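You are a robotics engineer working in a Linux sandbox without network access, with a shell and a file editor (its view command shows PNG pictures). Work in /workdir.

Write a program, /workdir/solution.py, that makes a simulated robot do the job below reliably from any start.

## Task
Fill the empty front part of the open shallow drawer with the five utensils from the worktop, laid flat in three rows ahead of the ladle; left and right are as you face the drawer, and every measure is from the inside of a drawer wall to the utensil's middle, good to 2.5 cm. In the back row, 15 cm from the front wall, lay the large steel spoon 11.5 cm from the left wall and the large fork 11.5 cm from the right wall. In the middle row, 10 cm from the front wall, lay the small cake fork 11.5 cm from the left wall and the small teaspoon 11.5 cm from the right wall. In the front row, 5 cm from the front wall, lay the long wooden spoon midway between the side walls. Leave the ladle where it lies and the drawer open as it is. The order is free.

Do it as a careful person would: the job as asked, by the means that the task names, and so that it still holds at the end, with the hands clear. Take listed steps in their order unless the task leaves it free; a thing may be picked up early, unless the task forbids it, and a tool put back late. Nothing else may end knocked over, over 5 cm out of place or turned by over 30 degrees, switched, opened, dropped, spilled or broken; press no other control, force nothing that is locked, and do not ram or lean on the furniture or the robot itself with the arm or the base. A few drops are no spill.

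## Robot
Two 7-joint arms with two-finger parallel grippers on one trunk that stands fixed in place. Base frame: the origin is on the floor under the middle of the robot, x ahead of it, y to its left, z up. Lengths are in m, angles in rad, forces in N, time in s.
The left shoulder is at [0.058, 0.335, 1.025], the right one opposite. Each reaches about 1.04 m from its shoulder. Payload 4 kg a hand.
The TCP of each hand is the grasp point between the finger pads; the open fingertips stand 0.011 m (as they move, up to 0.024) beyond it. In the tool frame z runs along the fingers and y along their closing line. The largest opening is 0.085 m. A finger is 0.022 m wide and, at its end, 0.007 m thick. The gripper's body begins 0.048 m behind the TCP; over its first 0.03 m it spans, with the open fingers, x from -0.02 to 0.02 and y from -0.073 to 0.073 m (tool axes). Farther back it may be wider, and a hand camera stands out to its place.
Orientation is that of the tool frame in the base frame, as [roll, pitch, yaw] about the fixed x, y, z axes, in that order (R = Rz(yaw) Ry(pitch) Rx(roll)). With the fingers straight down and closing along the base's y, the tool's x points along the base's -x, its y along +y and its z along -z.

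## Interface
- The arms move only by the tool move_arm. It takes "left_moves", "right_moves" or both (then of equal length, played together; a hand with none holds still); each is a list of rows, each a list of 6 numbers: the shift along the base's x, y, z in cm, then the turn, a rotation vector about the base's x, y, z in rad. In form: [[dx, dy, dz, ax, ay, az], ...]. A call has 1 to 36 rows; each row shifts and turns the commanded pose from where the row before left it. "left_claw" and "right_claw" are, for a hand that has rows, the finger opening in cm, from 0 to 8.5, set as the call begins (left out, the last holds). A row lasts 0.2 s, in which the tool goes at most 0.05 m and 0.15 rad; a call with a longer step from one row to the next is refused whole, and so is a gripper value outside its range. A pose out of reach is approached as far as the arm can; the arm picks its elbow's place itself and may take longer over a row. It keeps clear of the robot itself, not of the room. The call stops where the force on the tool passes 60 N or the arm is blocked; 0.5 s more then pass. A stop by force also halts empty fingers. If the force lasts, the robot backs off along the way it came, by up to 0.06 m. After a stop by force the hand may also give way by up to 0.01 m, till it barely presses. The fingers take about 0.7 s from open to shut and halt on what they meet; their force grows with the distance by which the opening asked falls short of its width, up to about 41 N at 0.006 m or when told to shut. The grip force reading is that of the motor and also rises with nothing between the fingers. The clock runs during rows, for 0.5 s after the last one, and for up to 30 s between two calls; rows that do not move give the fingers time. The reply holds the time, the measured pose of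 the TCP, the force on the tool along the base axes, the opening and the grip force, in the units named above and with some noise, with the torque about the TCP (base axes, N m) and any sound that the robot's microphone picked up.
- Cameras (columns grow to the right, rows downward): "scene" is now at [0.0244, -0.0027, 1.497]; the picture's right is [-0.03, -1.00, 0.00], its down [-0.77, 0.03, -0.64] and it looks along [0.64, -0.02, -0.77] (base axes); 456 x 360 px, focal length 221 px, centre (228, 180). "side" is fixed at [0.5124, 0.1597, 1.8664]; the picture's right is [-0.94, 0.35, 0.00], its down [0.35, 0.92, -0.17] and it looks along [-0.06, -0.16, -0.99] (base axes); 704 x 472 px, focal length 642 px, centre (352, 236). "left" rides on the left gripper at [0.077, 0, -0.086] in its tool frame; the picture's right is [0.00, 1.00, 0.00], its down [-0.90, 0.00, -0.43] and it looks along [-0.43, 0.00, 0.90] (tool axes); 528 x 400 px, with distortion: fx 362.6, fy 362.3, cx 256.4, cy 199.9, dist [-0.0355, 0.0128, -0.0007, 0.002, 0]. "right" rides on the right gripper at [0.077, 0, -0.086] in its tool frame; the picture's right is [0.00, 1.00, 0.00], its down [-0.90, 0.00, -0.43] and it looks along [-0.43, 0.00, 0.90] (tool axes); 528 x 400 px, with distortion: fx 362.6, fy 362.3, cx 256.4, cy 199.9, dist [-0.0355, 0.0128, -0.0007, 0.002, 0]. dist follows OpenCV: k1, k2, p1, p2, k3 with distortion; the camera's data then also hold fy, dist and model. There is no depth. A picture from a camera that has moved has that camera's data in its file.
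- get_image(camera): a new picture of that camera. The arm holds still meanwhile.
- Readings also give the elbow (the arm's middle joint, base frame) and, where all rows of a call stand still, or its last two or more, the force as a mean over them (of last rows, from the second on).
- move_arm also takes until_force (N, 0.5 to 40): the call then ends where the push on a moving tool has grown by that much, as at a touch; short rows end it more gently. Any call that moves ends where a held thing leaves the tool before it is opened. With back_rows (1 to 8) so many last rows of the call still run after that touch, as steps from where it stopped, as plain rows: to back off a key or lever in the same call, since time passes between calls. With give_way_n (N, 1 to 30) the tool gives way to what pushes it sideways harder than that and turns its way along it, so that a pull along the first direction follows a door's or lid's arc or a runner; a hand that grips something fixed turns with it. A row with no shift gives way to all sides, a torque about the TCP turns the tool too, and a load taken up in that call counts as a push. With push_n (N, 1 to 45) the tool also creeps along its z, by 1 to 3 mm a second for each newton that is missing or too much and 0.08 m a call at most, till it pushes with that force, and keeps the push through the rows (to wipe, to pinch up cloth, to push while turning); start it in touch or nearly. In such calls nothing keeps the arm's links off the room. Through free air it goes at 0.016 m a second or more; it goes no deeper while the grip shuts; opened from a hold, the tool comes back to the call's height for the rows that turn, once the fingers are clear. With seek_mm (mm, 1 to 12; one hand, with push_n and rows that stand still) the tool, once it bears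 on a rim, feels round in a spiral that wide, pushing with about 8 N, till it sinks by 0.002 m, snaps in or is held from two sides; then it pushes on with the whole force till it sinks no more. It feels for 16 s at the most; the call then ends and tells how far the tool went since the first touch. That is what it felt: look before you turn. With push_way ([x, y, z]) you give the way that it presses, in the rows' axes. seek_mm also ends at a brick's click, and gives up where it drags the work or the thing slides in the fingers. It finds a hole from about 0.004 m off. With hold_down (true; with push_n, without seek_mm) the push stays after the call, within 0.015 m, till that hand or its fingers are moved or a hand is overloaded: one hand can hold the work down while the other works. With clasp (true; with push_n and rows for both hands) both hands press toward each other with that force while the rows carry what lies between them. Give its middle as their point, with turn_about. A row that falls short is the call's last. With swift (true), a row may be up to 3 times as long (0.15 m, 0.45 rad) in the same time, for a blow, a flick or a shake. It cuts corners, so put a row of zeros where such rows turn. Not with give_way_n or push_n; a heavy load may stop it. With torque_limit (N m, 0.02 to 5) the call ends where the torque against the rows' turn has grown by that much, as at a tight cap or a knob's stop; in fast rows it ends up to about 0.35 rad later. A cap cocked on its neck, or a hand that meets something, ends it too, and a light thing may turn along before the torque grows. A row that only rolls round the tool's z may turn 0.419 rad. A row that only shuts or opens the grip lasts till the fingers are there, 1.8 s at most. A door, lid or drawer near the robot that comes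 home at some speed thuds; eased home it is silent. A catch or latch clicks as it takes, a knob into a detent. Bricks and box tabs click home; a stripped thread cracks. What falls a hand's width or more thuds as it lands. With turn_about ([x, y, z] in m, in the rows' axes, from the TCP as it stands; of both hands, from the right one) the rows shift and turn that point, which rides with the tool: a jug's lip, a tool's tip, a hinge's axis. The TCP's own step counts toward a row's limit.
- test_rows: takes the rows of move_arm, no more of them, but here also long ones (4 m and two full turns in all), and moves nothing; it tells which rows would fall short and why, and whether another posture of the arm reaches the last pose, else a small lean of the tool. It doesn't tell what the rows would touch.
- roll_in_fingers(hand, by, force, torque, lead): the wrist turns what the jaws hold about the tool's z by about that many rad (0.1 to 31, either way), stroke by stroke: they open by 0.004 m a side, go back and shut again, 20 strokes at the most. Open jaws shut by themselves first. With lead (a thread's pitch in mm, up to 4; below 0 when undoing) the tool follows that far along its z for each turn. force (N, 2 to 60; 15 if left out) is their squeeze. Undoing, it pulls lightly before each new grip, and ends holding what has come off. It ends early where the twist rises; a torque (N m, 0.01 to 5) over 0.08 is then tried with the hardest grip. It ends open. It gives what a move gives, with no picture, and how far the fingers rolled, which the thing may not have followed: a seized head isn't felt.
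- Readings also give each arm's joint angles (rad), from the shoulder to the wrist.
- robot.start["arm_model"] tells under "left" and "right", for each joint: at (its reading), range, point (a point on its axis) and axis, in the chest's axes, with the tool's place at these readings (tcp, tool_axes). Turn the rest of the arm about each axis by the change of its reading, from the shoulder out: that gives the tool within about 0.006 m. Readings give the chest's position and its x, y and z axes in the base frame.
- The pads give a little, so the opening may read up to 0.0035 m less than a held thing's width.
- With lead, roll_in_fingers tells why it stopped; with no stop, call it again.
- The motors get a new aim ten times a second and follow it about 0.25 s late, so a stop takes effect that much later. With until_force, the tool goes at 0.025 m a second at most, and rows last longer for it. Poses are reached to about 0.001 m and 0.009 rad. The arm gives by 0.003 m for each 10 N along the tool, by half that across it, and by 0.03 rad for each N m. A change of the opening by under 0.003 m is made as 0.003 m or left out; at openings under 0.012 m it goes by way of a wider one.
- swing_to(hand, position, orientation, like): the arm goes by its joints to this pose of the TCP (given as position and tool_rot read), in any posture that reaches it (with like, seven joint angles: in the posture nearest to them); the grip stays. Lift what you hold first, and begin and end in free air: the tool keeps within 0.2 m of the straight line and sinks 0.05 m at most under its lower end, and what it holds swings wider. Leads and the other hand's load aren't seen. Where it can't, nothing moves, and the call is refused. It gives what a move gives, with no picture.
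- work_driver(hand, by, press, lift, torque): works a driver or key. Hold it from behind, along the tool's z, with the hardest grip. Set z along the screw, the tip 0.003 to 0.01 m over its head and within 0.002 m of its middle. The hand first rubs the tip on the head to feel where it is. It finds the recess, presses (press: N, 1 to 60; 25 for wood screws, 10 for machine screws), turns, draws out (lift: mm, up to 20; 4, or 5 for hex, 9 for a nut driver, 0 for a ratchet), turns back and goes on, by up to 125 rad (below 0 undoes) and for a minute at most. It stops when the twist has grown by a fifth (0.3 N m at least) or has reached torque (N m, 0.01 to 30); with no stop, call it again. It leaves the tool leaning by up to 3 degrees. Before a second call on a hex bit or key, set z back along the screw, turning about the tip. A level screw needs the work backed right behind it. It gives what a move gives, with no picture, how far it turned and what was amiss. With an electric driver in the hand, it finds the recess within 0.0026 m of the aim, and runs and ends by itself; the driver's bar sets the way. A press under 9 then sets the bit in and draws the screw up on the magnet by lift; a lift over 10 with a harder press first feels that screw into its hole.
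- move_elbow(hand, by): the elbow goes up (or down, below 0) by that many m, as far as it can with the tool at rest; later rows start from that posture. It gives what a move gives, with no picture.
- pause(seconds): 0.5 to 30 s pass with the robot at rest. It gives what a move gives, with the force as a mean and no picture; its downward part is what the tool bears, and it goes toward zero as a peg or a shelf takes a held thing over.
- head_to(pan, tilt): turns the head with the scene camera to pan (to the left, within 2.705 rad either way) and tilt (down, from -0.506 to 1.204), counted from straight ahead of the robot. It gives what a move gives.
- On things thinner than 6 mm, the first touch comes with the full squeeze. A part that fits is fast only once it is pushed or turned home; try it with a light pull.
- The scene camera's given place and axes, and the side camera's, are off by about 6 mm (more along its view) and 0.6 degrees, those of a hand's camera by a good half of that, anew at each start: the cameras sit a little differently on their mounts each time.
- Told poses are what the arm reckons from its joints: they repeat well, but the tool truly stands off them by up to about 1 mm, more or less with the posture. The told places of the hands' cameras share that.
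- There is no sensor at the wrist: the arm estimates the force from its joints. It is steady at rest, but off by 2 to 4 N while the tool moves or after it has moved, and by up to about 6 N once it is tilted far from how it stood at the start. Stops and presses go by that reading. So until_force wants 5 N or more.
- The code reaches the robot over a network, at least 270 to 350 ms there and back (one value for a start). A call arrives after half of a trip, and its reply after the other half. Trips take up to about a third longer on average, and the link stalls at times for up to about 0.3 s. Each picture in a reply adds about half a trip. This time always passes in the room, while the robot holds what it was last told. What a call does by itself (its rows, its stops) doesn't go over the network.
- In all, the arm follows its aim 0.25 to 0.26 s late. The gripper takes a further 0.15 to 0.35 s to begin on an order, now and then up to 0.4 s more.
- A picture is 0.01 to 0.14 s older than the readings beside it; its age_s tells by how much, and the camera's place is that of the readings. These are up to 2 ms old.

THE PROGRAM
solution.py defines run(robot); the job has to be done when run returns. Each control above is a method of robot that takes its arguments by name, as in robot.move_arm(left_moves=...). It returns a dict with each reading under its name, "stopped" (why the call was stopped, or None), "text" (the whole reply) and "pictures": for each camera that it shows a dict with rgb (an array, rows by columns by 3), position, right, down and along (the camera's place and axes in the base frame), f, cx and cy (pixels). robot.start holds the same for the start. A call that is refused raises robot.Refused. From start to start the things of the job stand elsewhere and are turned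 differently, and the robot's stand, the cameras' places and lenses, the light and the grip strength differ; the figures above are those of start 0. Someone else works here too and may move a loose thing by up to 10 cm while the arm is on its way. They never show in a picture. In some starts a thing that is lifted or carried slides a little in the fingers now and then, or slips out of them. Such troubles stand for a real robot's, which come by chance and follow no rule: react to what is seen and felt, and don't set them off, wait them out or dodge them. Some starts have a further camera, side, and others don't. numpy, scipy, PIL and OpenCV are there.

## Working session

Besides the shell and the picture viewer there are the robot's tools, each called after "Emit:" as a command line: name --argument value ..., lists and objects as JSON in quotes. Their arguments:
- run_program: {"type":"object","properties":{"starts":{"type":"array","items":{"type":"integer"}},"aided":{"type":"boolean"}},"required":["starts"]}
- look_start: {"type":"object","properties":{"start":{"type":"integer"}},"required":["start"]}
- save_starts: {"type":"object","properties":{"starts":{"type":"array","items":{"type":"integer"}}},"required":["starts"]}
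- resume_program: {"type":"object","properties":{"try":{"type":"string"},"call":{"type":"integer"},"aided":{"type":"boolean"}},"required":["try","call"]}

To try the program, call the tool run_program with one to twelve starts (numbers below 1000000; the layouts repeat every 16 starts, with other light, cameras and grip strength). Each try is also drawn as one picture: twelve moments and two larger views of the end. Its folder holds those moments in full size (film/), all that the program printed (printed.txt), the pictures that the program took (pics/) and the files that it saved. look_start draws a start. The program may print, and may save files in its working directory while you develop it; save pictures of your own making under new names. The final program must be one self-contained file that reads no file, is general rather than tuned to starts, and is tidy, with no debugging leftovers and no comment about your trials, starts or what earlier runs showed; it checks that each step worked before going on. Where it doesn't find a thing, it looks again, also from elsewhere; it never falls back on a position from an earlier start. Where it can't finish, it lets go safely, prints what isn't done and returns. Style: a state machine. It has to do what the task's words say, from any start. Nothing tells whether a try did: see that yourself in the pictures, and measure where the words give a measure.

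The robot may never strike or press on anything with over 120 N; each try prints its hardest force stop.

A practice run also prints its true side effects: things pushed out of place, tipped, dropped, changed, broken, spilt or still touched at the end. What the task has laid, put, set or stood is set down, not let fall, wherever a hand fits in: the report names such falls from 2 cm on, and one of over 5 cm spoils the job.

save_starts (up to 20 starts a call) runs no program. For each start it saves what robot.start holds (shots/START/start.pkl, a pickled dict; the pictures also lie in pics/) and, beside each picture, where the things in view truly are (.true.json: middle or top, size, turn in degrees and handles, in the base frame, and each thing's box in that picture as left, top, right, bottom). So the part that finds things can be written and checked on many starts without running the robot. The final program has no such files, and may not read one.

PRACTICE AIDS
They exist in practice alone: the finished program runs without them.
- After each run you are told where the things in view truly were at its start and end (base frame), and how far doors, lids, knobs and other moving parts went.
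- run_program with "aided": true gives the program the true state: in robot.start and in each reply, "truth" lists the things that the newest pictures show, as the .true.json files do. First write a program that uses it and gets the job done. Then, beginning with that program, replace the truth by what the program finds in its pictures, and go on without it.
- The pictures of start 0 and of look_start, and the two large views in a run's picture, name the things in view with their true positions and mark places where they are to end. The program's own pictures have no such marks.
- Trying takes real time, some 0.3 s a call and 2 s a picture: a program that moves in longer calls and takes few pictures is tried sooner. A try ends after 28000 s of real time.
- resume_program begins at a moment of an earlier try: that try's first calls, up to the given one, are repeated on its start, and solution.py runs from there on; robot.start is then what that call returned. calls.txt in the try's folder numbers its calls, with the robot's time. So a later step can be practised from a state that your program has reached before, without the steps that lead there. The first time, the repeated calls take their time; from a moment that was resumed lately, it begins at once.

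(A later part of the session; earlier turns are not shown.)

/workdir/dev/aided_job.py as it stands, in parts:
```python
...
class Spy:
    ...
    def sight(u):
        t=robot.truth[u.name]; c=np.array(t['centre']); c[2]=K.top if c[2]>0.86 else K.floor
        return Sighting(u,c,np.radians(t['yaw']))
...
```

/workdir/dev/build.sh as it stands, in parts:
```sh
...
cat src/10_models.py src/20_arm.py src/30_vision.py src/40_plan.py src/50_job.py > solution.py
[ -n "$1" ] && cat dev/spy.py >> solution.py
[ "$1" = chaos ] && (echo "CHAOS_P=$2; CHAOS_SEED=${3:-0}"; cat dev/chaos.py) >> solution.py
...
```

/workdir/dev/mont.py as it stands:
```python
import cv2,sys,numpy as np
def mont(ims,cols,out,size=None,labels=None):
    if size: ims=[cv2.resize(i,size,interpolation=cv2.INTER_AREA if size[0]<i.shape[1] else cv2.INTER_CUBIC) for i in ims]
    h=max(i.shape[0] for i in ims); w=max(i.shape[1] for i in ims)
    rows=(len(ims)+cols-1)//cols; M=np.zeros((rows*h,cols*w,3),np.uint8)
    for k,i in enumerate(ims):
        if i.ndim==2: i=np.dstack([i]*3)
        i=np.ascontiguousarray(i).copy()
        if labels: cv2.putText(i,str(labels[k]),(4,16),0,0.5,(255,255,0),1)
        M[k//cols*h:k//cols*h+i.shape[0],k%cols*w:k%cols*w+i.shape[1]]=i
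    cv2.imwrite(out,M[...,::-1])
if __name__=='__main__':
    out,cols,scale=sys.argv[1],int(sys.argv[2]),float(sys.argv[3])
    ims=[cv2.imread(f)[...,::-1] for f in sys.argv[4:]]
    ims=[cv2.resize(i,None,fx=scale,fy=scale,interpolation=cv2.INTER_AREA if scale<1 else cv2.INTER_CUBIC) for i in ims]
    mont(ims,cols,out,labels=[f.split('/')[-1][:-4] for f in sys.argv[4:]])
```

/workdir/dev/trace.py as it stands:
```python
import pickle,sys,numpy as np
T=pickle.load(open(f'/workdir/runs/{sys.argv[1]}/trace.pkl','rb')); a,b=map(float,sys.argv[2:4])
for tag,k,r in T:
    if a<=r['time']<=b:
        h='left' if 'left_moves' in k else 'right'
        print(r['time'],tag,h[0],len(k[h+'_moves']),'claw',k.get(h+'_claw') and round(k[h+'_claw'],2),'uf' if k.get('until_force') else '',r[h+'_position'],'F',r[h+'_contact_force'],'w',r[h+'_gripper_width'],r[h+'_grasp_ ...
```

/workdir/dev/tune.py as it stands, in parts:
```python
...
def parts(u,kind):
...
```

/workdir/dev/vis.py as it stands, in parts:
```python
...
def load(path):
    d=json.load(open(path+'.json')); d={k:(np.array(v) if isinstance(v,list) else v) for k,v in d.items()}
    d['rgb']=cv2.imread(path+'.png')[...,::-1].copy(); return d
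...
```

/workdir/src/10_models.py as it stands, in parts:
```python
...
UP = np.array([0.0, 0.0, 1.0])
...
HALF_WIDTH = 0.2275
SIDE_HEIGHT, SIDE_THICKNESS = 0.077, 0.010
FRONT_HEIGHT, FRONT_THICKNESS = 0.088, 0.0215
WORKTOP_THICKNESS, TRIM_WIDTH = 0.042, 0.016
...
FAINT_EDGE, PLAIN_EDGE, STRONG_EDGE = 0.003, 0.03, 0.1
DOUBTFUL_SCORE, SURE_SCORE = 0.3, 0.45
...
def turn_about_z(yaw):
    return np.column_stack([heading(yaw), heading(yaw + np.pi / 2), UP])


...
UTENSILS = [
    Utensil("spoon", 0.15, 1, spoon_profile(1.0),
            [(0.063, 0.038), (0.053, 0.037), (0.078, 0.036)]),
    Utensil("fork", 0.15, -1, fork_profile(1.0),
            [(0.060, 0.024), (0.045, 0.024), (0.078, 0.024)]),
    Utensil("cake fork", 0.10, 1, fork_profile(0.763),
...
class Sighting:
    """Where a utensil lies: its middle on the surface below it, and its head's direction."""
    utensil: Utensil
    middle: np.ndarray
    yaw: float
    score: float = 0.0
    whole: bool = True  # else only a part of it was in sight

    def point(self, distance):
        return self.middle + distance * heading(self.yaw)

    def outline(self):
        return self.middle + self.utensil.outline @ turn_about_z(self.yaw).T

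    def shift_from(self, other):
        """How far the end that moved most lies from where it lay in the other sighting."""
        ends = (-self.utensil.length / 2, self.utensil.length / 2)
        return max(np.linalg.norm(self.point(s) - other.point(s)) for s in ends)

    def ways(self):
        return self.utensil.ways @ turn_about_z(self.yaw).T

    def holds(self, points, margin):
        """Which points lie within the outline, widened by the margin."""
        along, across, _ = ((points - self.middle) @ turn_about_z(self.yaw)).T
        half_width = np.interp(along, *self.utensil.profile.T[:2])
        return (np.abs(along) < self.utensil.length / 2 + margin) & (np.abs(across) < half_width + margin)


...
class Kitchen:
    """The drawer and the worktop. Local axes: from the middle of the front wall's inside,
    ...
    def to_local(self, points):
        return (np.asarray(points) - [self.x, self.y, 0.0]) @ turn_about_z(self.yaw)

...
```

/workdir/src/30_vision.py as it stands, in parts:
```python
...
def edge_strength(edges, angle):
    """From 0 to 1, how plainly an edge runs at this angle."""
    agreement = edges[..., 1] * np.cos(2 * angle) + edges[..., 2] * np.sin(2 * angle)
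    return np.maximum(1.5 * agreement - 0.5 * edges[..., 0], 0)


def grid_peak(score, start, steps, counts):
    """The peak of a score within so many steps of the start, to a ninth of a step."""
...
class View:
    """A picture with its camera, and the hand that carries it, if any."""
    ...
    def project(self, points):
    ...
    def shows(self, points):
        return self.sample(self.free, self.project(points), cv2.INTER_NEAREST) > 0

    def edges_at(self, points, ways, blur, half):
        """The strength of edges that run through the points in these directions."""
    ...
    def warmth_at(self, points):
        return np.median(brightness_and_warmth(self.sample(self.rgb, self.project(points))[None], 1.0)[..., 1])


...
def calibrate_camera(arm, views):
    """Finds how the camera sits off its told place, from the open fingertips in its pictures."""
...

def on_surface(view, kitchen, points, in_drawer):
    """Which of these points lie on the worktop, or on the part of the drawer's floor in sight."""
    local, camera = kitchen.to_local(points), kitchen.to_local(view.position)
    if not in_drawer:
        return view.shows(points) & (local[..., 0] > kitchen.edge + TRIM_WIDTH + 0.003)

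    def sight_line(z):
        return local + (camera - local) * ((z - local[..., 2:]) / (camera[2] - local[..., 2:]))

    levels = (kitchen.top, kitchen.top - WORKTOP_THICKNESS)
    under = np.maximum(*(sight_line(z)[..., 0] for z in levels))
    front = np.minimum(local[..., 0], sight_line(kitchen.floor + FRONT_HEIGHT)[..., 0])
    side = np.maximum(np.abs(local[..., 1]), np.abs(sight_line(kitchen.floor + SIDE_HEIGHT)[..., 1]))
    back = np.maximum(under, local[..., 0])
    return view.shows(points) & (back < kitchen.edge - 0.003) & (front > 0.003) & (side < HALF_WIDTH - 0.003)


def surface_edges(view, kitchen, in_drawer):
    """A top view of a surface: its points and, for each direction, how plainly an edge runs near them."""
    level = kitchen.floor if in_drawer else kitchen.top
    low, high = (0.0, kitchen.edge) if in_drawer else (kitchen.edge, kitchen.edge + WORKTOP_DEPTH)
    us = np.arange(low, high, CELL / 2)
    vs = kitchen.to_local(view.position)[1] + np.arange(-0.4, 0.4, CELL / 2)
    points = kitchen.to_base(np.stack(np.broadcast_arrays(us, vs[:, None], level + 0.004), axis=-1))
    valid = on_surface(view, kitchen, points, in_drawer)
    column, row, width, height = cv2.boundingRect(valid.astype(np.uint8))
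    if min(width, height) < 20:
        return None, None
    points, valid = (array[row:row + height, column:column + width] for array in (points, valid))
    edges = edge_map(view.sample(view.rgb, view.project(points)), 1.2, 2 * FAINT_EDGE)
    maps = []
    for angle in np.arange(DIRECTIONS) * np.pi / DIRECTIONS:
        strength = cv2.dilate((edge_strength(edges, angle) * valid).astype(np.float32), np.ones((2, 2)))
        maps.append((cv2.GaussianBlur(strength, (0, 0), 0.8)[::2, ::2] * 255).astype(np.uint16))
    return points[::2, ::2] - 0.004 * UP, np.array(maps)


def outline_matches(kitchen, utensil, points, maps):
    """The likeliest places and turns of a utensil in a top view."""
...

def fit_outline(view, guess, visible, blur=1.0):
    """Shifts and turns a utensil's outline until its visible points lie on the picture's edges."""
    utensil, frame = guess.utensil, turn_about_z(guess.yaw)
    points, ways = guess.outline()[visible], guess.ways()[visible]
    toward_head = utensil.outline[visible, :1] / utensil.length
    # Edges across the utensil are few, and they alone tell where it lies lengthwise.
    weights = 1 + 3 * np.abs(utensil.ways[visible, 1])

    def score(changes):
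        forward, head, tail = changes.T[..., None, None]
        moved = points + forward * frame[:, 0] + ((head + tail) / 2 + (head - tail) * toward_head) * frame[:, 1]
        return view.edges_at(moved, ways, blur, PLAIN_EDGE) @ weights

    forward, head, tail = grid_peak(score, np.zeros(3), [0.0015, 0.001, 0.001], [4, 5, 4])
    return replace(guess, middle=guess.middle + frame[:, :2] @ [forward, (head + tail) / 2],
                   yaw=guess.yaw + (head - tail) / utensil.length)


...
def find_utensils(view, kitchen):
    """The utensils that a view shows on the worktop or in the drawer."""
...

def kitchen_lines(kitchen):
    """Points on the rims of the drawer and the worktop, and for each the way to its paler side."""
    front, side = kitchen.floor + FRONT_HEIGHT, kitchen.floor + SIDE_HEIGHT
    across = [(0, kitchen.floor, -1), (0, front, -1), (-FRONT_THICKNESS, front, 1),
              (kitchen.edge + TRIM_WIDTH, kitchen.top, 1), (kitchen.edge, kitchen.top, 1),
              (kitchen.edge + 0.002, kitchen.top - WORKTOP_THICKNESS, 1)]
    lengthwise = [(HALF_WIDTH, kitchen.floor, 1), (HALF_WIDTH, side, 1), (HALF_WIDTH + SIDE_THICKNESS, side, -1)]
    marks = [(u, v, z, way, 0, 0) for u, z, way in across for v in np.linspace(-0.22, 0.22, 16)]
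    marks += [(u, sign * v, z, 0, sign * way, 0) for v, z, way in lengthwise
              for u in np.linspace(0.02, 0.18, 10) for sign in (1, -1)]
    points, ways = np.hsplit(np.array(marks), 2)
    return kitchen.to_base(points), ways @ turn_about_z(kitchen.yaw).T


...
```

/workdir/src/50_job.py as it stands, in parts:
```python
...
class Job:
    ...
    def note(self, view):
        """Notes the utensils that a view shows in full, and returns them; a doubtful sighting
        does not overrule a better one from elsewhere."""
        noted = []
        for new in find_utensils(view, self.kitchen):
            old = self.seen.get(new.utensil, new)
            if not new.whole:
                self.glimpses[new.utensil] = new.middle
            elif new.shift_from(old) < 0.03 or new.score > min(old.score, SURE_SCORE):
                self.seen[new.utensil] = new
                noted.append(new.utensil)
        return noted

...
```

Emit:
run_program --starts '[16,2,6,9,10]' --aided true

```text
start 16: the program ran to its end; ended at 635 s after 325 calls; force stops 0; side effects: teaspoon tipped; picture: runs/020_start16/film.png
truly, at the start (base frame, m): spoon middle [0.549, 0.116, 0.905], turned -90.0 degrees; pan unit drawer top [0.493, 0.001, 0.764], turned -90.0 degrees; fork middle [0.643, 0.142, 0.905], turned -90.0 degrees; cake fork middle [0.559, -0.132, 0.905], turned -90.0 degrees; teaspoon middle [0.63, -0.121, 0.905], turned -90.0 degrees; wooden spoon middle [0.71, 0.0, 0.908], turned -90.0 degrees; utensil drawer middle [0.45, 0.001, 0.784], slid to 0.26 (shut 0.0, open 0.384); dishwasher power button middle [0.494, -0.303, 0.818], slid to -0.0 (shut 0.0, open 0.004); dishwasher dial middle [0.485, -0.402, 0.818], turned to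 0.0 degrees (shut 0.0, open 120.0)
truly, at the end (base frame, m): spoon middle [0.41, 0.114, 0.768], turned -92.0 degrees; pan unit drawer top [0.495, 0.001, 0.764], turned -90.0 degrees; fork middle [0.409, -0.114, 0.769], turned -90.0 degrees; cake fork middle [0.358, 0.113, 0.769], turned -90.0 degrees; teaspoon middle [0.358, -0.106, 0.768], turned -95.0 degrees; wooden spoon middle [0.314, 0.002, 0.772], turned -90.0 degrees; cooker oven dial middle [0.122, 0.582, 0.842], turned to -0.0 degrees (shut 0.0, open 260.0); dishwasher dial middle [0.485, -0.402, 0.818], turned to 0.0 degrees (shut 0.0, open 120.0)
truly, parts that move: utensil drawer slides from 0 (shut) to 384 (open) mm: 260 at the start, 252.5 to 260 on the way, 257.7 at the end; dishwasher power button slides from 0 (shut) to 4 (open) mm: -0 at the start, -0 to -0 on the way, -0 at the end; dishwasher dial turns from 0 (shut) to 120 (open) degrees: 0 at the start, 0 to 0 on the way, 0 at the end; cooker front right knob turns from 180 (shut) to 0 (open) degrees: 180 at the start, 180 to 180 on the way, 180 at the end; cooker oven dial turns from 0 (shut) to 260 (open) degrees: -0 at the start, -0 to -0 on the way, -0 at the end; foil drawer slides from 0 (shut) to 384 (open) mm: 0 at the start, 0 to 0 on the way, 0 at the end
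The spoon is not where it was seen.
CARRY: the utensil slipped out of the fingers
SET_DOWN: the utensil slipped out of the fingers
RECOVER: stopped in row 2 (right hand): the held thing left the tool; the commanded pose is now the measured one
All five utensils are laid.

start 2: the program ran to its end; ended at 447 s after 203 calls; force stops 0; side effects: none; picture: runs/020_start2/film.png
truly, at the start (base frame, m): spoon middle [0.555, 0.256, 0.905], turned -90.0 degrees; pan unit drawer top [0.493, 0.001, 0.764], turned -90.0 degrees; fork middle [0.653, 0.213, 0.905], turned -90.0 degrees; cake fork middle [0.559, -0.037, 0.905], turned -90.0 degrees; teaspoon middle [0.648, -0.063, 0.905], turned -90.0 degrees; wooden spoon middle [0.716, 0.066, 0.908], turned -90.0 degrees; utensil drawer middle [0.45, 0.001, 0.784], slid to 0.26 (shut 0.0, open 0.384); dishwasher power button middle [0.494, -0.303, 0.818], slid to -0.0 (shut 0.0, open 0.004)
truly, at the end (base frame, m): spoon middle [0.41, 0.113, 0.769], turned -92.0 degrees; pan unit drawer top [0.494, 0.001, 0.764], turned -90.0 degrees; fork middle [0.409, -0.116, 0.769], turned -91.0 degrees; cake fork middle [0.361, 0.109, 0.769], turned -91.0 degrees; teaspoon middle [0.359, -0.112, 0.769], turned -91.0 degrees; wooden spoon middle [0.31, 0.003, 0.772], turned -90.0 degrees; dishwasher dial middle [0.485, -0.402, 0.818], turned to 0.0 degrees (shut 0.0, open 120.0); cooker front right knob middle [0.007, 0.582, 0.842], turned to 180.0 degrees (shut 180.0, open 0.0)
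truly, parts that move: utensil drawer slides from 0 (shut) to 384 (open) mm: 260 at the start, 259 to 260 on the way, 259 at the end; dishwasher power button slides from 0 (shut) to 4 (open) mm: -0 at the start, -0 to -0 on the way, -0 at the end; cooker oven dial turns from 0 (shut) to 260 (open) degrees: -0 at the start, -0 to -0 on the way, -0 at the end; cooker front right knob turns from 180 (shut) to 0 (open) degrees: 180 at the start, 180 to 180 on the way, 180 at the end; dishwasher dial turns from 0 (shut) to 120 (open) degrees: 0 at the start, 0 to 0 on the way, 0 at the end; foil drawer slides from 0 (shut) to 384 (open) mm: 0 at the start, 0 to 0 on the way, 0 at the end
All five utensils are laid.

start 6: the program ran to its end; ended at 1436 s after 605 calls; force stops 0; side effects: wooden spoon was dropped, not set down; teaspoon was let fall 3 cm into its place; wooden spoon was let fall 17 cm into its place; picture: runs/020_start6/film.png
truly, at the start (base frame, m): spoon middle [0.498, 0.2, 0.905], turned -90.0 degrees; pan unit drawer top [0.443, -0.049, 0.764], turned -90.0 degrees; fork middle [0.56, 0.134, 0.905], turned -90.0 degrees; cake fork middle [0.48, -0.122, 0.905], turned -90.0 degrees; teaspoon middle [0.579, -0.114, 0.905], turned -90.0 degrees; wooden spoon middle [0.63, 0.002, 0.908], turned -90.0 degrees; utensil drawer middle [0.4, -0.049, 0.784], slid to 0.26 (shut 0.0, open 0.384); dishwasher power button middle [0.444, -0.353, 0.818], slid to -0.0 (shut 0.0, open 0.004)
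truly, at the end (base frame, m): spoon middle [0.354, 0.061, 0.769], turned -92.0 degrees; pan unit drawer top [0.444, -0.049, 0.764], turned -90.0 degrees; fork middle [0.35, -0.166, 0.769], turned -90.0 degrees; cake fork middle [0.303, 0.06, 0.769], turned -91.0 degrees; teaspoon middle [0.475, -0.066, 0.905], turned -122.0 degrees; wooden spoon middle [0.432, -0.091, 0.769], turned -79.0 degrees; dishwasher dial middle [0.435, -0.452, 0.818], turned to 0.0 degrees (shut 0.0, open 120.0); cooker oven dial middle [0.072, 0.532, 0.842], turned to -0.0 degrees (shut 0.0, open 260.0); cooker front right knob middle [-0.043, 0.532, 0.842], turned to 180.0 degrees (shut 180.0, open 0.0)
truly, parts that move: utensil drawer slides from 0 (shut) to 384 (open) mm: 260 at the start, 259.2 to 260 on the way, 259.2 at the end; dishwasher power button slides from 0 (shut) to 4 (open) mm: -0 at the start, -0 to -0 on the way, -0 at the end; cooker oven dial turns from 0 (shut) to 260 (open) degrees: -0 at the start, -0 to -0 on the way, -0 at the end; cooker front right knob turns from 180 (shut) to 0 (open) degrees: 180 at the start, 180 to 180 on the way, 180 at the end; dishwasher dial turns from 0 (shut) to 120 (open) degrees: 0 at the start, 0 to 0 on the way, 0 at the end; foil drawer slides from 0 (shut) to 384 (open) mm: 0 at the start, 0 to 0 on the way, 0 at the end; kettle lid turns from 0 (shut) to 82 (open) degrees: -0 at the start, -0 to -0 on the way, -0 at the end
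Not laid in place: teaspoon, wooden spoon

start 9: the program ran to its end; ended at 602 s after 303 calls; force stops 0; side effects: none; picture: runs/020_start9/film.png
truly, at the start (base frame, m): spoon middle [0.513, 0.224, 0.905], turned -90.0 degrees; pan unit drawer top [0.443, 0.001, 0.764], turned -90.0 degrees; fork middle [0.561, 0.261, 0.905], turned -90.0 degrees; cake fork middle [0.508, -0.095, 0.905], turned -90.0 degrees; teaspoon middle [0.581, -0.049, 0.905], turned -90.0 degrees; wooden spoon middle [0.648, -0.019, 0.908], turned -90.0 degrees; ladle middle [0.443, 0.06, 0.801], turned -90.0 degrees; utensil drawer middle [0.4, 0.001, 0.784], slid to 0.26 (shut 0.0, open 0.384); dishwasher dial middle [0.435, -0.402, 0.818], turned to 0.0 degrees (shut 0.0, open 120.0)
truly, at the end (base frame, m): spoon middle [0.365, 0.116, 0.769], turned -92.0 degrees; pan unit drawer top [0.455, 0.001, 0.764], turned -90.0 degrees; fork middle [0.37, -0.11, 0.769], turned -91.0 degrees; cake fork middle [0.315, 0.114, 0.769], turned -90.0 degrees; teaspoon middle [0.313, -0.11, 0.769], turned -94.0 degrees; wooden spoon middle [0.261, 0.001, 0.772], turned -90.0 degrees; dishwasher dial middle [0.435, -0.402, 0.818], turned to 0.0 degrees (shut 0.0, open 120.0); cooker front right knob middle [-0.043, 0.582, 0.842], turned to 180.0 degrees (shut 180.0, open 0.0)
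truly, parts that move: utensil drawer slides from 0 (shut) to 384 (open) mm: 260 at the start, 248.5 to 260 on the way, 248.5 at the end; dishwasher dial turns from 0 (shut) to 120 (open) degrees: 0 at the start, 0 to 0 on the way, 0 at the end; cooker front right knob turns from 180 (shut) to 0 (open) degrees: 180 at the start, 180 to 180 on the way, 180 at the end; foil drawer slides from 0 (shut) to 384 (open) mm: 0 at the start, 0 to 0 on the way, 0 at the end; dishwasher power button slides from 0 (shut) to 4 (open) mm: -0 at the start, -0 to -0 on the way, -0 at the end
All five utensils are laid.

start 10: the program ran to its end; ended at 299 s after 147 calls; force stops 0; side effects: none; picture: runs/020_start10/film.png
truly, at the start (base frame, m): spoon middle [0.587, 0.12, 0.905], turned -90.0 degrees; pan unit drawer top [0.543, 0.002, 0.764], turned -90.0 degrees; fork middle [0.673, 0.094, 0.905], turned -90.0 degrees; cake fork middle [0.602, -0.164, 0.905], turned -90.0 degrees; teaspoon middle [0.671, -0.175, 0.905], turned -90.0 degrees; wooden spoon middle [0.748, -0.053, 0.908], turned -90.0 degrees; utensil drawer middle [0.5, 0.002, 0.784], slid to 0.26 (shut 0.0, open 0.384); dishwasher power button middle [0.544, -0.303, 0.818], slid to -0.0 (shut 0.0, open 0.004)
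truly, at the end (base frame, m): spoon middle [0.45, 0.115, 0.769], turned -91.0 degrees; pan unit drawer top [0.543, 0.002, 0.764], turned -90.0 degrees; fork middle [0.449, -0.108, 0.769], turned -91.0 degrees; cake fork middle [0.4, 0.112, 0.769], turned -91.0 degrees; teaspoon middle [0.407, -0.11, 0.769], turned -92.0 degrees; wooden spoon middle [0.358, 0.004, 0.772], turned -90.0 degrees; cooker oven dial middle [0.172, 0.582, 0.842], turned to -0.0 degrees (shut 0.0, open 260.0); cooker front right knob middle [0.057, 0.582, 0.842], turned to 180.0 degrees (shut 180.0, open 0.0); dishwasher dial middle [0.535, -0.402, 0.818], turned to 0.0 degrees (shut 0.0, open 120.0)
truly, parts that move: utensil drawer slides from 0 (shut) to 384 (open) mm: 260 at the start, 260 to 260 on the way, 260 at the end; dishwasher power button slides from 0 (shut) to 4 (open) mm: -0 at the start, -0 to -0 on the way, -0 at the end; cooker oven dial turns from 0 (shut) to 260 (open) degrees: -0 at the start, -0 to -0 on the way, -0 at the end; cooker front right knob turns from 180 (shut) to 0 (open) degrees: 180 at the start, 180 to 180 on the way, 180 at the end; dishwasher dial turns from 0 (shut) to 120 (open) degrees: 0 at the start, 0 to 0 on the way, 0 at the end; foil drawer slides from 0 (shut) to 384 (open) mm: 0 at the start, 0 to 0 on the way, 0 at the end
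All five utensils are laid.
```

```bash
cd /workdir; python3 dev/summ.py 020
```

```text
020_start10 ok spoo ok fork ok cake 
  DROP .23  -0.044  .957: R teas(294,-32,-85) ok teas ok wood ok wood
020_start16 nearNone ok spoo 
  DROP .1   -0.06   .899: R fork(96,-4,-89) ok fork slip R cake? S cake(303,-134,-98) slip R cake(302,-134,-98) R cake? S cake(98,111,-91) ok cake ok teas ok wood 
  DROP .135 -0.075  .872: R wood(126,-40,-91) t12 ok wood SLIDE ok fork SLIDE ok wood SLIDE ok spoo ok cake ok wood
020_start2 
  DROP .1   -0.063  .854: R spoo(63,6,-112) SLIDE ok spoo 
  DROP .2   -0.06   .961: R fork? S fork(261,14,-92) S fork(263,14,-93) ok fork ok cake ok teas ok wood ok wood
020_start6 ok spoo ok fork ok cake 
  DROP .21  -0.044  .96 : R teas? S teas? 
  DROP .135 -0.085  .949: R wood? S wood? ok fork S teas? S teas? S teas? S wood? S wood? S wood? S wood?
020_start9 
  DROP .21  -0.078  .959: R spoo(276,56,-93) ok spoo ok fork ok cake 
  DROP .162 -0.044  .96 : R teas(184,57,-111) SLIDE ok teas SLIDE ok spoo ok cake ok wood 
  DROP .135 -0.075  .96 : R wood(135,-55,-101) t25 ok wood ok teas ok wood SLIDE ok spoo
```

```bash
cd /workdir; grep -n -A6 "chaos" runs/020_start6/notes.txt | cut -c1-170 | head -24; grep -n "teas(.*t1[0-9][0-9]" runs/020_start16/notes.txt | head -1 | cut -c1-200; grep -n "grip:teasp" -A5 runs/020_start16/notes.txt | cut -c1-170; python3 dev/trace.py 020_start16 0 1000 20 | grep "teaspoon" | sed -n '7,19p' | cut -c1-130
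```

```text
38:   chaos 189.6 teaspoon [ 0.21  -0.044  0.96 ]
39-      pic 18: ~spoo(147,115,-92) 0.93 e6; fork(147,-109,-90) 0.62 e3; ~cake(95,114,-90) 0.59 e6; ~teas(274,-10,-121) 0.54 e4
40- 192.8 recover:teaspoon [0.2014, -0.0497, -0.0089, 0.7658, 0.9018, 0.2274]
41-      pic 19: spoo(145,113,-91) 0.78 e8; fork(145,-112,-90) 0.65 e4; cake(93,113,-90) 0.61 e8; ~teas(271,-11,-122) 0.59 e5; ~wood(427,59,-90) 0.58 e4
42-      pic 20: ~spoo(148,114,-91) 0.93 e5; ~cake(96,112,-90) 0.66 e5; fork(148,-111,-90) 0.61 e2
43-      pic 21: spoo(145,113,-91) 0.72 e7; fork(146,-112,-90) 0.68 e4; cake(93,111,-90) 0.64 e7; ~teas(271,-11,-122) 0.57 e4; ~wood(428,59,-90) 0.55 e3
44-      pic 22: fork(147,-108,-90) 0.65 e4
--
74:   chaos 369.4 wooden spoon [ 0.135 -0.085  0.949]
75-      pic 49: ~spoo(147,115,-92) 0.92 e6; fork(109,-107,-113) 0.73 e3; ~teas(274,-10,-121) 0.60 e4
76- 373.8 recover:wooden spoon [0.2014, -0.0497, -0.0089, 0.7658, 0.9018, 0.2278]
77-      pic 50: fork(108,-108,-113) 0.63 e4
78-      pic 51: ~spoo(148,114,-92) 0.92 e5; ~cake(96,112,-89) 0.65 e6; fork(109,-108,-113) 0.64 e2
79-      pic 52: ~spoo(144,113,-92) 0.91 e8; fork(106,-110,-113) 0.71 e6; ~cake(92,112,-90) 0.65 e9; ~wood(292,27,-126) 0.48 e184 t172
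80-      pic 53: spoo(145,112,-91) 0.76 e8; cake(93,112,-90) 0.62 e8; ~teas(271,-13,-121) 0.60 e4
85:      pic 36: ~spoo(150,109,-62) 0.87 e2 t177; teas(68,-122,-95) 0.68 e1 t175; wood(126,-40,-91) 0.51 e1 t12; fork(153,-114,-89) 0.35 e3
67: 266.1 grip:teaspoon right s=0.044 open=0.044 w=0.0257 pick=[90.  0.  0.] place=[90.  0.  0.] cost=-0.1 dz=3
68- 272.3 carry:teaspoon w=0.0257
69- 279.9 set_down:teaspoon
70-      pic 30: teas(100,-113,-90) 0.76 e1; fork(155,-114,-91) 0.71 e1
71- 284.2 check:teaspoon
72-      pic 31: wood(453,-0,-90) 0.85 e2
266.1 grip:teaspoon r 1 claw 0.0  [0.6292, -0.1649, 0.924] F [-4.1, 1.8, 8.6] w 0.0257 38.5 
267.5 carry:teaspoon r 2 claw None  [0.6313, -0.1653, 0.9506] F [-0.1, 0.4, -2.1] w 0.0257 38.5 
272.3 carry:teaspoon r 20 claw None  [0.3586, -0.1571, 0.8225] F [0.4, 2.3, 0.1] w 0.0257 39.2 
275.3 set_down:teaspoon r 13 claw None uf [0.3568, -0.1577, 0.788] F [-1.9, 1.7, 1.4] w 0.0257 39.0 stopped in row 11 (r
276.4 set_down:teaspoon r 1 claw None  [0.3569, -0.1576, 0.7879] F [-3.1, 1.3, 7.7] w 0.0257 38.6 
277.4 set_down:teaspoon r 1 claw None  [0.3571, -0.1578, 0.7891] F [-0.1, 1.0, 0.6] w 0.0257 38.5 
278.6 set_down:teaspoon r 1 claw 3.47  [0.3571, -0.1578, 0.7892] F [-0.2, 1.0, 0.7] w 0.0343 0.1 
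279.9 set_down:teaspoon r 2 claw None  [0.3573, -0.1572, 0.8193] F [0.2, 1.2, -0.5] w 0.0343 0.0 
282.0 check:teaspoon r 6 claw None  [0.3569, -0.1575, 0.9797] F [-0.1, 0.2, 0.5] w 0.0343 0.0 
284.2 check:teaspoon r 4 claw 8.5  [0.3589, -0.1422, 0.9952] F [-2.0, 1.4, -0.1] w 0.085 0.0 
427.7 approach:teaspoon r 3 claw 8.5  [0.3283, -0.1513, 0.9959] F [-2.1, 0.6, 0.2] w 0.085 0.0 
435.6 slide:teaspoon r 29 claw 0.0  [0.3311, -0.1217, 0.8224] F [-0.9, 1.6, 0.3] w 0.0 27.5 
438.4 slide:teaspoon r 12 claw None uf [0.3301, -0.1227, 0.7954] F [-1.4, 2.3, 3.1] w 0.0 28.2 stopped in row 10 (r
```

```bash
cd /workdir; cat > dev/ev.py <<'E'
"""replays logged pictures through the current vision"""
import sys,pickle,glob,types,numpy as np,cv2
sys.path.insert(0,'/workdir')
import importlib.util
src=''.join(open('/workdir/src/'+f).read() for f in('10_models.py','20_arm.py','30_vision.py','40_plan.py','50_job.py'))
S=types.ModuleType('S'); sys.modules['S']=S; exec(compile(src,'S','exec'),S.__dict__)
cv2.setNumThreads(1)
class FA:
    def __init__(s,n): s.name=n; s.camera_shift=np.zeros(3)
    def read(s,r):
        s.axes=S.Rotation.from_euler('xyz',r[s.name+'_tool_rot']).as_matrix(); s.pose=np.r_[r[s.name+'_position'],0,0,0]; s.opening=r[s.name+'_gripper_width']
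def views(run):
    L=pickle.load(open(f'/workdir/runs/{run}/log.pkl','rb')); arms={n:FA(n) for n in('left','right')}; out=[]
    for i,(tag,cam,p,info) in enumerate(L):
        p=dict(p); p['rgb']=cv2.imdecode(p.pop('png'),1)
        if cam in arms: arms[cam].read(info); v=S.View(p,arms[cam])
        else: v=S.View(p)
        out.append((i,tag,cam,v,info))
    for n,a in arms.items(): S.calibrate_camera(a,[o[3] for o in out if o[2]==n][:2])
    return out
def truth_of(info,u):
    t=info['known'].get(u.name)
    if t: c=np.array(t['centre']); return S.Sighting(u,np.r_[c[:2],0.9 if c[2]>0.85 else 0.764],np.radians(t['yaw']))
def work(run):
    res=[]; V=views(run); K0=next(o[4]['kitchen'] for o in V if o[4]['kitchen'])
    for i,tag,cam,v,info in V:
        if cam=='scene' or v.opening<0.08: continue
        K=S.Kitchen(**(info['kitchen'] or K0))
        for s in S.find_utensils(v,K):
            t=truth_of(info,s.utensil); now=any(x['name']==s.utensil.name for x in info['truth'] or [])
            res.append((run,i,s.utensil.name,s.whole,round(float(s.score),2),round(s.shift_from(t)*1000) if t else 999,K.to_local(s.middle).round(3).tolist(),now))
    return res
if __name__=='__main__':
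    from multiprocessing import Pool
    runs=sorted(r.split('/')[-1] for a in sys.argv[2:] for r in glob.glob(f'/workdir/runs/{a}*'))
    with Pool(2) as P: R=sum(P.map(work,runs,1),[])
    pickle.dump(R,open(sys.argv[1],'wb'))
    W=[r for r in R if r[3]]; good=[r for r in W if r[5]<=15]; bad=[r for r in W if r[5]>15]
    print('whole good',len(good),'sure',sum(r[4]>.45 for r in good),'err',np.percentile([r[5] for r in good],[50,90,99]),'bad',len(bad),'partial good/bad',sum(not r[3] and r[5]<=30 for r in R),sum(not r[3] and r[5]>30 for r in R))
    for r in sorted(bad,key=lambda r:-r[4])[:8]: print(r)
E
time python3 dev/ev.py /tmp/base.pkl 020 015; python3 - <<'E'
import sys; sys.path.insert(0,'/workdir/dev')
from ev import *
from mont import mont
V=views('020_start6'); V9=views('020_start9')
print([o[3].arm.camera_shift.round(4) for o in V[1:4:2]])
i9=next(o for o in V9 if o[1]=='recover:teaspoon')
mont([V[i][3].rgb for i in (1,3,19,49,50)]+[i9[3].rgb],3,'/tmp/m.png',size=(396,300),labels=[1,3,19,49,50,'s9'])
E
```

```text
whole good 726 sure 697 err [3. 8. 9.] bad 8 partial good/bad 246 120
('020_start2', 24, 'cake fork', np.True_, 0.37, 59, [0.26, 0.004, 0.902], True)
('020_start2', 9, 'fork', np.True_, 0.36, 202, [0.395, 0.203, 0.902], True)
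('020_start6', 83, 'cake fork', np.True_, 0.35, 210, [0.142, -0.094, 0.766], True)
('015_start16', 44, 'wooden spoon', np.True_, 0.34, 467, [0.128, -0.005, 0.763], True)
('020_start6', 199, 'wooden spoon', np.True_, 0.33, 414, [0.152, 0.066, 0.766], True)
('020_start6', 211, 'spoon', np.True_, 0.33, 443, [0.155, -0.142, 0.766], True)
('020_start9', 39, 'spoon', np.True_, 0.32, 322, [0.129, -0.015, 0.766], True)
('020_start6', 187, 'wooden spoon', np.True_, 0.3, 427, [0.146, 0.073, 0.766], True)
[array([ 0.0018,  0.0029, -0.0044]), array([ 0.0029, -0.0033, -0.0051])]
real	7m25.076s
user	9m49.655s
sys	0m23.395s
```

View /tmp/m.png

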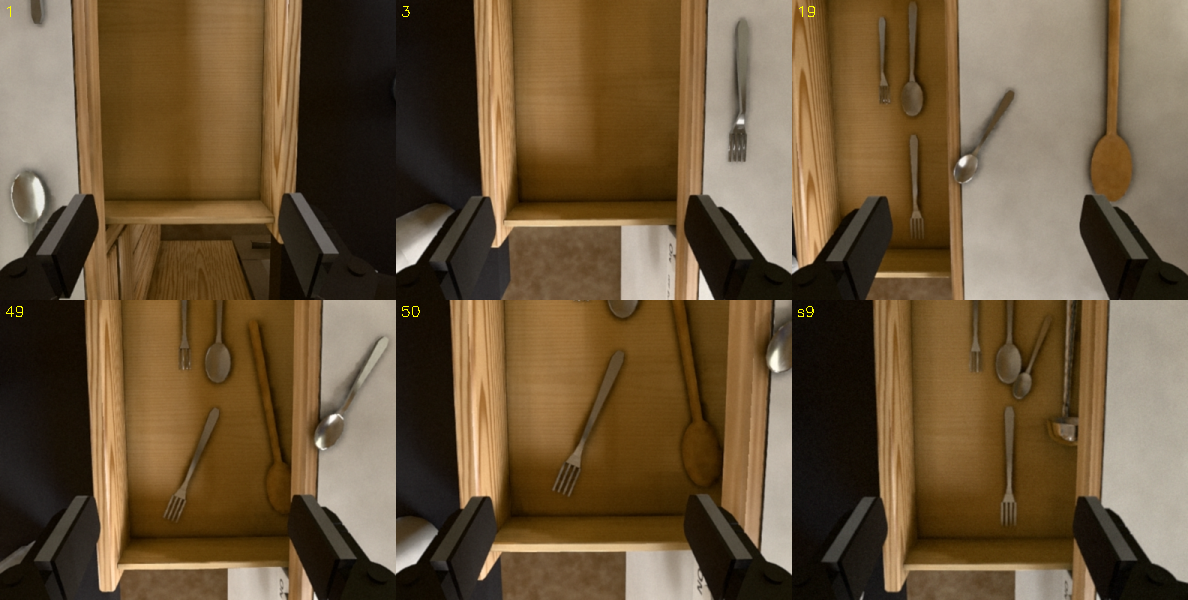

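```bash
cd /workdir; python3 - <<'E'
def sub(path,a,b):
    s=open(path).read(); assert s.count(a)==1,(path,a,s.count(a)); open(path,'w').write(s.replace(a,b))
M,A,V,P,J=['src/'+f for f in('10_models.py','20_arm.py','30_vision.py','40_plan.py','50_job.py')]
sub(V,'''    """Which of these points lie on the worktop, or on the part of the drawer's floor in sight."""''','''    """Which of these points are in sight, on or just off the worktop or on the drawer's floor."""''')
sub(V,"(local[..., 0] > kitchen.edge + TRIM_WIDTH + 0.003)","(local[..., 0] > kitchen.edge - 0.04)")
sub(V,'''    back = np.maximum(under, local[..., 0])
    return view.shows(points) & (back < kitchen.edge - 0.003) & (front > 0.003) & (side < HALF_WIDTH - 0.003)''','''    return view.shows(points) & (under < kitchen.edge - 0.003) & (front > 0.003) & (side < HALF_WIDTH - 0.003)''')
sub(V,"(0.0, kitchen.edge) if in_drawer","(0.0, kitchen.edge + 0.07) if in_drawer")
s=open('dev/ev.py').read()
s=s.replace("if cam=='scene' or v.opening<0.08: continue","if cam=='scene' or v.opening<0.08 or i>75: continue")
open('dev/ev.py','w').write(s)
E
time python3 dev/ev.py /tmp/wide.pkl 020_start9 020_start6 020_start2 020_start10;  python3 - <<'E'
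import pickle
A=[r for r in pickle.load(open('/tmp/base.pkl','rb')) if r[1]<=75 and r[0] in('020_start9','020_start6','020_start2','020_start10')]; B=pickle.load(open('/tmp/wide.pkl','rb'))
g=lambda R:{r[:3]:r for r in R if r[3] and r[5]<=15}
a,b=g(A),g(B); print(len(a),len(b),'lost',[(k,a[k][4]) for k in a if k not in b][:8]); print('gained',[(k[0][4:],k[1],k[2][:4],b[k][4],b[k][6][0]) for k in b if k not in a][:14])
print([ (r[0][4:],r[1],r[2][:4],r[4],r[6][:2]) for r in sorted(B,key=lambda r:-r[4]) if not r[3] and r[5]>60][:8])
E
```

```text
whole good 302 sure 280 err [3. 8. 9.] bad 21 partial good/bad 79 110
('020_start2', 26, 'cake fork', np.True_, 0.57, 57, [0.262, 0.005, 0.902], True)
('020_start9', 26, 'fork', np.True_, 0.46, 411, [0.242, 0.096, 0.766], True)
('020_start9', 10, 'cake fork', np.True_, 0.44, 105, [0.233, -0.021, 0.902], True)
('020_start6', 66, 'spoon', np.True_, 0.42, 169, [0.235, 0.159, 0.902], True)
('020_start6', 55, 'cake fork', np.True_, 0.41, 407, [0.237, -0.101, 0.902], True)
('020_start9', 23, 'fork', np.True_, 0.4, 406, [0.239, 0.092, 0.766], True)
('020_start6', 42, 'teaspoon', np.True_, 0.39, 170, [0.232, 0.13, 0.902], True)
('020_start6', 65, 'cake fork', np.True_, 0.39, 497, [0.237, -0.347, 0.902], True)
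287 302 lost [(('020_start10', 27, 'wooden spoon'), 0.86), (('020_start10', 28, 'wooden spoon'), 0.6), (('020_start2', 44, 'wooden spoon'), 0.58), (('020_start6', 41, 'fork'), 0.66), (('020_start9', 38, 'wooden spoon'), 0.61), (('020_start9', 39, 'wooden spoon'), 0.55), (('020_start9', 48, 'wooden spoon'), 0.64), (('020_start9', 49, 'wooden spoon'), 0.67)]
gained [('start2', 3, 'cake', 0.47, 0.299), ('start2', 9, 'fork', 0.66, 0.395), ('start2', 20, 'fork', 0.5, 0.263), ('start6', 18, 'teas', 0.49, 0.273), ('start6', 19, 'teas', 0.64, 0.27), ('start6', 21, 'teas', 0.59, 0.27), ('start6', 23, 'teas', 0.55, 0.27), ('start6', 24, 'teas', 0.43, 0.268), ('start6', 25, 'teas', 0.61, 0.27), ('start6', 27, 'teas', 0.51, 0.27), ('start6', 28, 'teas', 0.54, 0.271), ('start6', 29, 'teas', 0.59, 0.27), ('start6', 31, 'teas', 0.59, 0.27), ('start6', 32, 'teas', 0.47, 0.268)]
[('start10', 17, 'wood', 0.93, [0.237, -0.064]), ('start10', 27, 'wood', 0.93, [0.23, -0.052]), ('start9', 9, 'wood', 0.93, [0.227, -0.014]), ('start9', 48, 'wood', 0.93, [0.226, 0.018]), ('start9', 49, 'wood', 0.93, [0.226, -0.011]), ('start9', 54, 'wood', 0.93, [0.22, -0.013]), ('start6', 1, 'wood', 0.92, [0.235, 0.043]), ('start6', 54, 'wood', 0.92, [0.233, 0.08])]
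real	2m25.788s
user	4m9.934s
sys	0m9.331s
```

```bash
cd /workdir; python3 - <<'E'
def sub(path,a,b):
    s=open(path).read(); assert s.count(a)==1,(path,a,s.count(a)); open(path,'w').write(s.replace(a,b))
M,A,V,P,J=['src/'+f for f in('10_models.py','20_arm.py','30_vision.py','40_plan.py','50_job.py')]
s=open(V).read()
a=s.index("def on_surface"); b=s.index("def surface_edges")
s=s[:a]+'''def trust(view, kitchen, points, in_drawer):
    """How much an edge counts at these points of the worktop or of the drawer's floor.

    It is nothing out of sight, and less where the worktop's trim or the ladle may feign a utensil.
    """
    local, camera = kitchen.to_local(points), kitchen.to_local(view.position)
    past_edge = local[..., 0] - kitchen.edge
    if not in_drawer:
        return (view.shows(points) & (past_edge > -0.04)) * np.where(past_edge > TRIM_WIDTH + 0.003, 1, 0.6)

    def sight_line(z):
        return local + (camera - local) * ((z - local[..., 2:]) / (camera[2] - local[..., 2:]))

    back = np.maximum(sight_line(kitchen.top), sight_line(kitchen.top - WORKTOP_THICKNESS))[..., 0]
    front = np.minimum(local, sight_line(kitchen.floor + FRONT_HEIGHT))[..., 0]
    side = np.maximum(np.abs(local), np.abs(sight_line(kitchen.floor + SIDE_HEIGHT)))[..., 1]
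    unhidden = (back < kitchen.edge - 0.003) & (front > 0.003) & (side < HALF_WIDTH - 0.003)
    return (view.shows(points) & unhidden) * np.where(past_edge < 0, 1, 0.6)


'''+s[b:]
a=s.index("def fit_outline"); b=s.index("def kitchen_lines")
s=s[:a]+'''def fit_outline(view, kitchen, guess, blur):
    """Shifts and turns a utensil's outline until it lies on the picture's edges, and scores it."""
    utensil, frame = guess.utensil, turn_about_z(guess.yaw)
    points, ways = guess.outline(), guess.ways()
    toward_head = utensil.outline[:, :1] / utensil.length
    # Edges across the utensil are few, and they alone tell where it lies lengthwise.
    weights = trust(view, kitchen, points, kitchen.in_drawer(guess.middle)) * (1 + 3 * np.abs(utensil.ways[:, 1]))

    def score(changes):
        forward, head, tail = changes.T[..., None, None]
        sideways = (head + tail) / 2 + (head - tail) * toward_head
        moved = points + forward * frame[:, 0] + sideways * frame[:, 1]
        return view.edges_at(moved, ways, blur, PLAIN_EDGE) @ weights

    forward, head, tail = grid_peak(score, np.zeros(3), [0.0015, 0.001, 0.001], [4, 5, 4])
    fit = replace(guess, middle=guess.middle + frame[:, :2] @ [forward, (head + tail) / 2],
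                  yaw=guess.yaw + (head - tail) / utensil.length)
    return scored(view, kitchen, fit, blur)


def scored(view, kitchen, sighting, blur):
    """The sighting with a score from 0 to 1: how well edges bear out its outline's weakest parts."""
    outline, ways, in_drawer = sighting.outline(), sighting.ways(), kitchen.in_drawer(sighting.middle)
    weights, outward = trust(view, kitchen, outline, in_drawer), np.cross(UP, ways)
    visible = weights > 0
    nearby = outline + np.multiply.outer([-0.001, 0, 0.001], outward)
    edges = view.edges_at(nearby, ways, blur, FAINT_EDGE).max(axis=0) * weights
    means = sorted(edges[part & visible].mean() for part in sighting.utensil.parts if visible[part].mean() > 0.4)
    if len(means) < 4 or not visible[sighting.utensil.head].any():
        return replace(sighting, score=0.0, visible=visible)
    # Steel is greyer than the drawer, and not much warmer in colour than the worktop.
    inside, outside = (view.warmth_at((outline + step * outward)[visible]) for step in (-0.003, 0.008))
    too_warm = (inside - outside - (0.0 if in_drawer else 0.42)) * sighting.utensil.steel
    return replace(sighting, score=np.mean(means[:3]) * np.interp(too_warm, (0, 0.2), (1, 0.6)), visible=visible)


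def find_utensils(view, kitchen):
    """The utensils that a view shows, in full or in part, on the worktop or in the drawer."""
    fits = []
    for in_drawer in (False, True):
        points, maps = surface_edges(view, kitchen, in_drawer)
        if points is not None:
            fits += [fit_outline(view, kitchen, guess, 1.0) for utensil in UTENSILS
                     for guess in outline_matches(kitchen, utensil, points, maps)]
    found = {}
    for fit in sorted(fits, key=lambda fit: -fit.score):
        # The same edges cannot belong to two utensils, so the better fit keeps them.
        own = fit.visible & ~np.any([other.holds(fit.outline(), 0.003) for other in found.values()], axis=0)
        if fit.score > DOUBTFUL_SCORE and own.mean() > max(0.4, 0.55 * fit.visible.mean()):
            found.setdefault((fit.utensil, fit.is_whole()), fit)
    return list(found.values())


def follow_utensil(view, kitchen, sighting):
    """The utensil as seen from just above it, or None if it no longer lies about where it was."""
    fit = fit_outline(view, kitchen, sighting, 2.8)
    return fit if fit.score > min(0.75 * sighting.score, SURE_SCORE) else None


'''+s[b:]
open(V,'w').write(s)
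sub(V,'''    valid = on_surface(view, kitchen, points, in_drawer)
    column, row, width, height = cv2.boundingRect(valid.astype(np.uint8))''','''    weights = trust(view, kitchen, points, in_drawer)
    column, row, width, height = cv2.boundingRect((weights > 0).astype(np.uint8))''')
sub(V,"    points, valid = (array[row:row + height, column:column + width] for array in (points, valid))","    points, weights = (array[row:row + height, column:column + width] for array in (points, weights))")
sub(V,"(edge_strength(edges, angle) * valid)","(edge_strength(edges, angle) * weights)")
sub(M,'''    whole: bool = True  # else only a part of it was in sight

''','''    visible: np.ndarray = None  # which points of its outline were in sight

    def is_whole(self):
        return self.visible.mean() > 0.85

''')
sub(J,"if not new.whole:","if not new.is_whole():")
sub(V,'''        along, across, _ =''','') if 0 else None
for f in('dev/ev.py','dev/spy.py'):
    s=open(f).read().replace('s.whole','s.is_whole()'); open(f,'w').write(s)
E
cat > dev/evcmp.py <<'E'
import pickle,sys
B=pickle.load(open(sys.argv[2],'rb')); runs={r[0] for r in B}; A=[r for r in pickle.load(open(sys.argv[1],'rb')) if r[1]<=75 and r[0] in runs]
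g=lambda R:{r[:3]:r for r in R if r[3] and r[5]<=15}
a,b=g(A),g(B); print(len(a),len(b),'lost',[(k[0][4:],k[1],k[2][:4],a[k][4]) for k in a if k not in b][:8]); print('gained',[(k[0][9:],k[1],k[2][:4],b[k][4]) for k in b if k not in a][:24])
print([ (r[0][9:],r[1],r[2][:4],r[4],r[6][:2]) for r in sorted(B,key=lambda r:-r[4]) if not r[3] and r[5]>60][:5])
E
time python3 dev/ev.py /tmp/wide.pkl 020_start9 020_start6 020_start2 020_start10; python3 dev/evcmp.py /tmp/base.pkl /tmp/wide.pkl
```

```text
whole good 307 sure 275 err [3.   8.   8.94] bad 6 partial good/bad 80 53
('020_start2', 26, 'cake fork', np.True_, 0.57, 57, [0.262, 0.005, 0.902], True)
('020_start2', 24, 'cake fork', np.True_, 0.36, 59, [0.26, 0.004, 0.902], True)
('020_start9', 23, 'cake fork', np.True_, 0.34, 159, [0.09, 0.097, 0.766], True)
('020_start9', 38, 'spoon', np.True_, 0.32, 321, [0.121, -0.013, 0.766], True)
('020_start9', 39, 'spoon', np.True_, 0.32, 322, [0.129, -0.015, 0.766], True)
('020_start2', 11, 'teaspoon', np.True_, 0.31, 350, [0.453, 0.152, 0.902], True)
287 307 lost [('start6', 34, 'spoo', 0.49), ('start6', 47, 'spoo', 0.48)]
gained [('2', 3, 'cake', 0.47), ('2', 9, 'fork', 0.66), ('6', 18, 'teas', 0.4), ('6', 19, 'teas', 0.5), ('6', 21, 'teas', 0.45), ('6', 23, 'teas', 0.47), ('6', 24, 'teas', 0.34), ('6', 25, 'teas', 0.52), ('6', 27, 'teas', 0.41), ('6', 28, 'teas', 0.38), ('6', 29, 'teas', 0.45), ('6', 31, 'teas', 0.48), ('6', 32, 'teas', 0.37), ('6', 33, 'teas', 0.47), ('6', 35, 'teas', 0.41), ('6', 37, 'teas', 0.48), ('6', 39, 'teas', 0.47), ('6', 49, 'teas', 0.45), ('6', 52, 'teas', 0.37), ('6', 53, 'teas', 0.48), ('6', 56, 'teas', 0.36), ('6', 75, 'teas', 0.41)]
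[('6', 7, 'wood', 0.84, [0.012, 0.091]), ('6', 63, 'wood', 0.63, [0.012, 0.12]), ('6', 43, 'spoo', 0.61, [0.14, -0.152]), ('6', 34, 'wood', 0.59, [0.145, 0.165]), ('10', 17, 'wood', 0.56, [0.237, -0.053])]
real	2m22.717s
user	4m1.477s
sys	0m12.262s
```

```bash
cd /workdir; python3 - <<'E'
import sys; sys.path.insert(0,'/workdir/dev')
from ev import *
from mont import mont
V=views('020_start2'); ims=[]
for i in (24,26):
    _,tag,cam,v,info=V[i]; K=S.Kitchen(**info['kitchen']); pts,maps=S.surface_edges(v,K,False); im=v.rgb.copy()
    for u in S.UTENSILS[1:3]:
        t=truth_of(info,S.UTENSILS[1])
        if u.name=='fork':
            f=S.fit_outline(v,K,S.replace(t,middle=np.r_[t.middle[:2],K.top]),1.0); print(i,'true fit',round(f.score,2),round(f.shift_from(t),4),f.visible.mean())
            for p in v.project(f.outline())[::2]: im[int(p[1]),int(p[0])]=(255,0,0)
        for g in S.outline_matches(K,u,pts,maps):
            f=S.fit_outline(v,K,g,1.0); print('  ',u.name,K.to_local(f.middle).round(3)[:2],round(np.degrees(f.yaw)),round(f.score,2))
    c=v.project(t.middle).astype(int); x0=max(c[0]-75,0); y0=max(c[1]-130,0); ims.append(im[y0:y0+260,x0:x0+150])
mont(ims,2,'/tmp/m.png',size=(300,520))
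V=views('020_start6')
for i in (49,50):
    _,tag,cam,v,info=V[i]; K=S.Kitchen(**info['kitchen']); print([(s.utensil.name,round(s.score,2),round(s.visible.mean(),2),K.to_local(s.middle).round(3)[:2].tolist()) for s in S.find_utensils(v,K)])
E
```

```text
24 true fit 0.31 0.0049 1.0
   fork [0.452 0.039] -94 0.23
   fork [0.26  0.015] -94 0.31
   fork [0.456 0.05 ] -88 0.14
   fork [0.259 0.006] 87 0.25
   cake fork [0.457 0.086] 89 0.24
   cake fork [ 0.299 -0.034] -92 0.31
   cake fork [0.447 0.03 ] -94 0.25
   cake fork [0.26  0.004] -93 0.36
26 true fit 0.62 0.0033 0.8238095238095238
   fork [0.455 0.049] -94 0.24
   fork [0.459 0.053] -89 0.14
   fork [0.455 0.061] -94 0.26
   fork [0.263 0.018] -92 0.5
   cake fork [0.262 0.005] -92 0.57
   cake fork [0.453 0.072] 90 0.29
   cake fork [0.454 0.081] 90 0.32
   cake fork [0.46  0.043] 93 0.16
[('spoon', np.float64(0.92), np.float64(0.63), [0.147, 0.115]), ('fork', np.float64(0.73), np.float64(1.0), [0.109, -0.107]), ('teaspoon', np.float64(0.45), np.float64(1.0), [0.274, -0.01])]
[('fork', np.float64(0.63), np.float64(1.0), [0.108, -0.108])]
```

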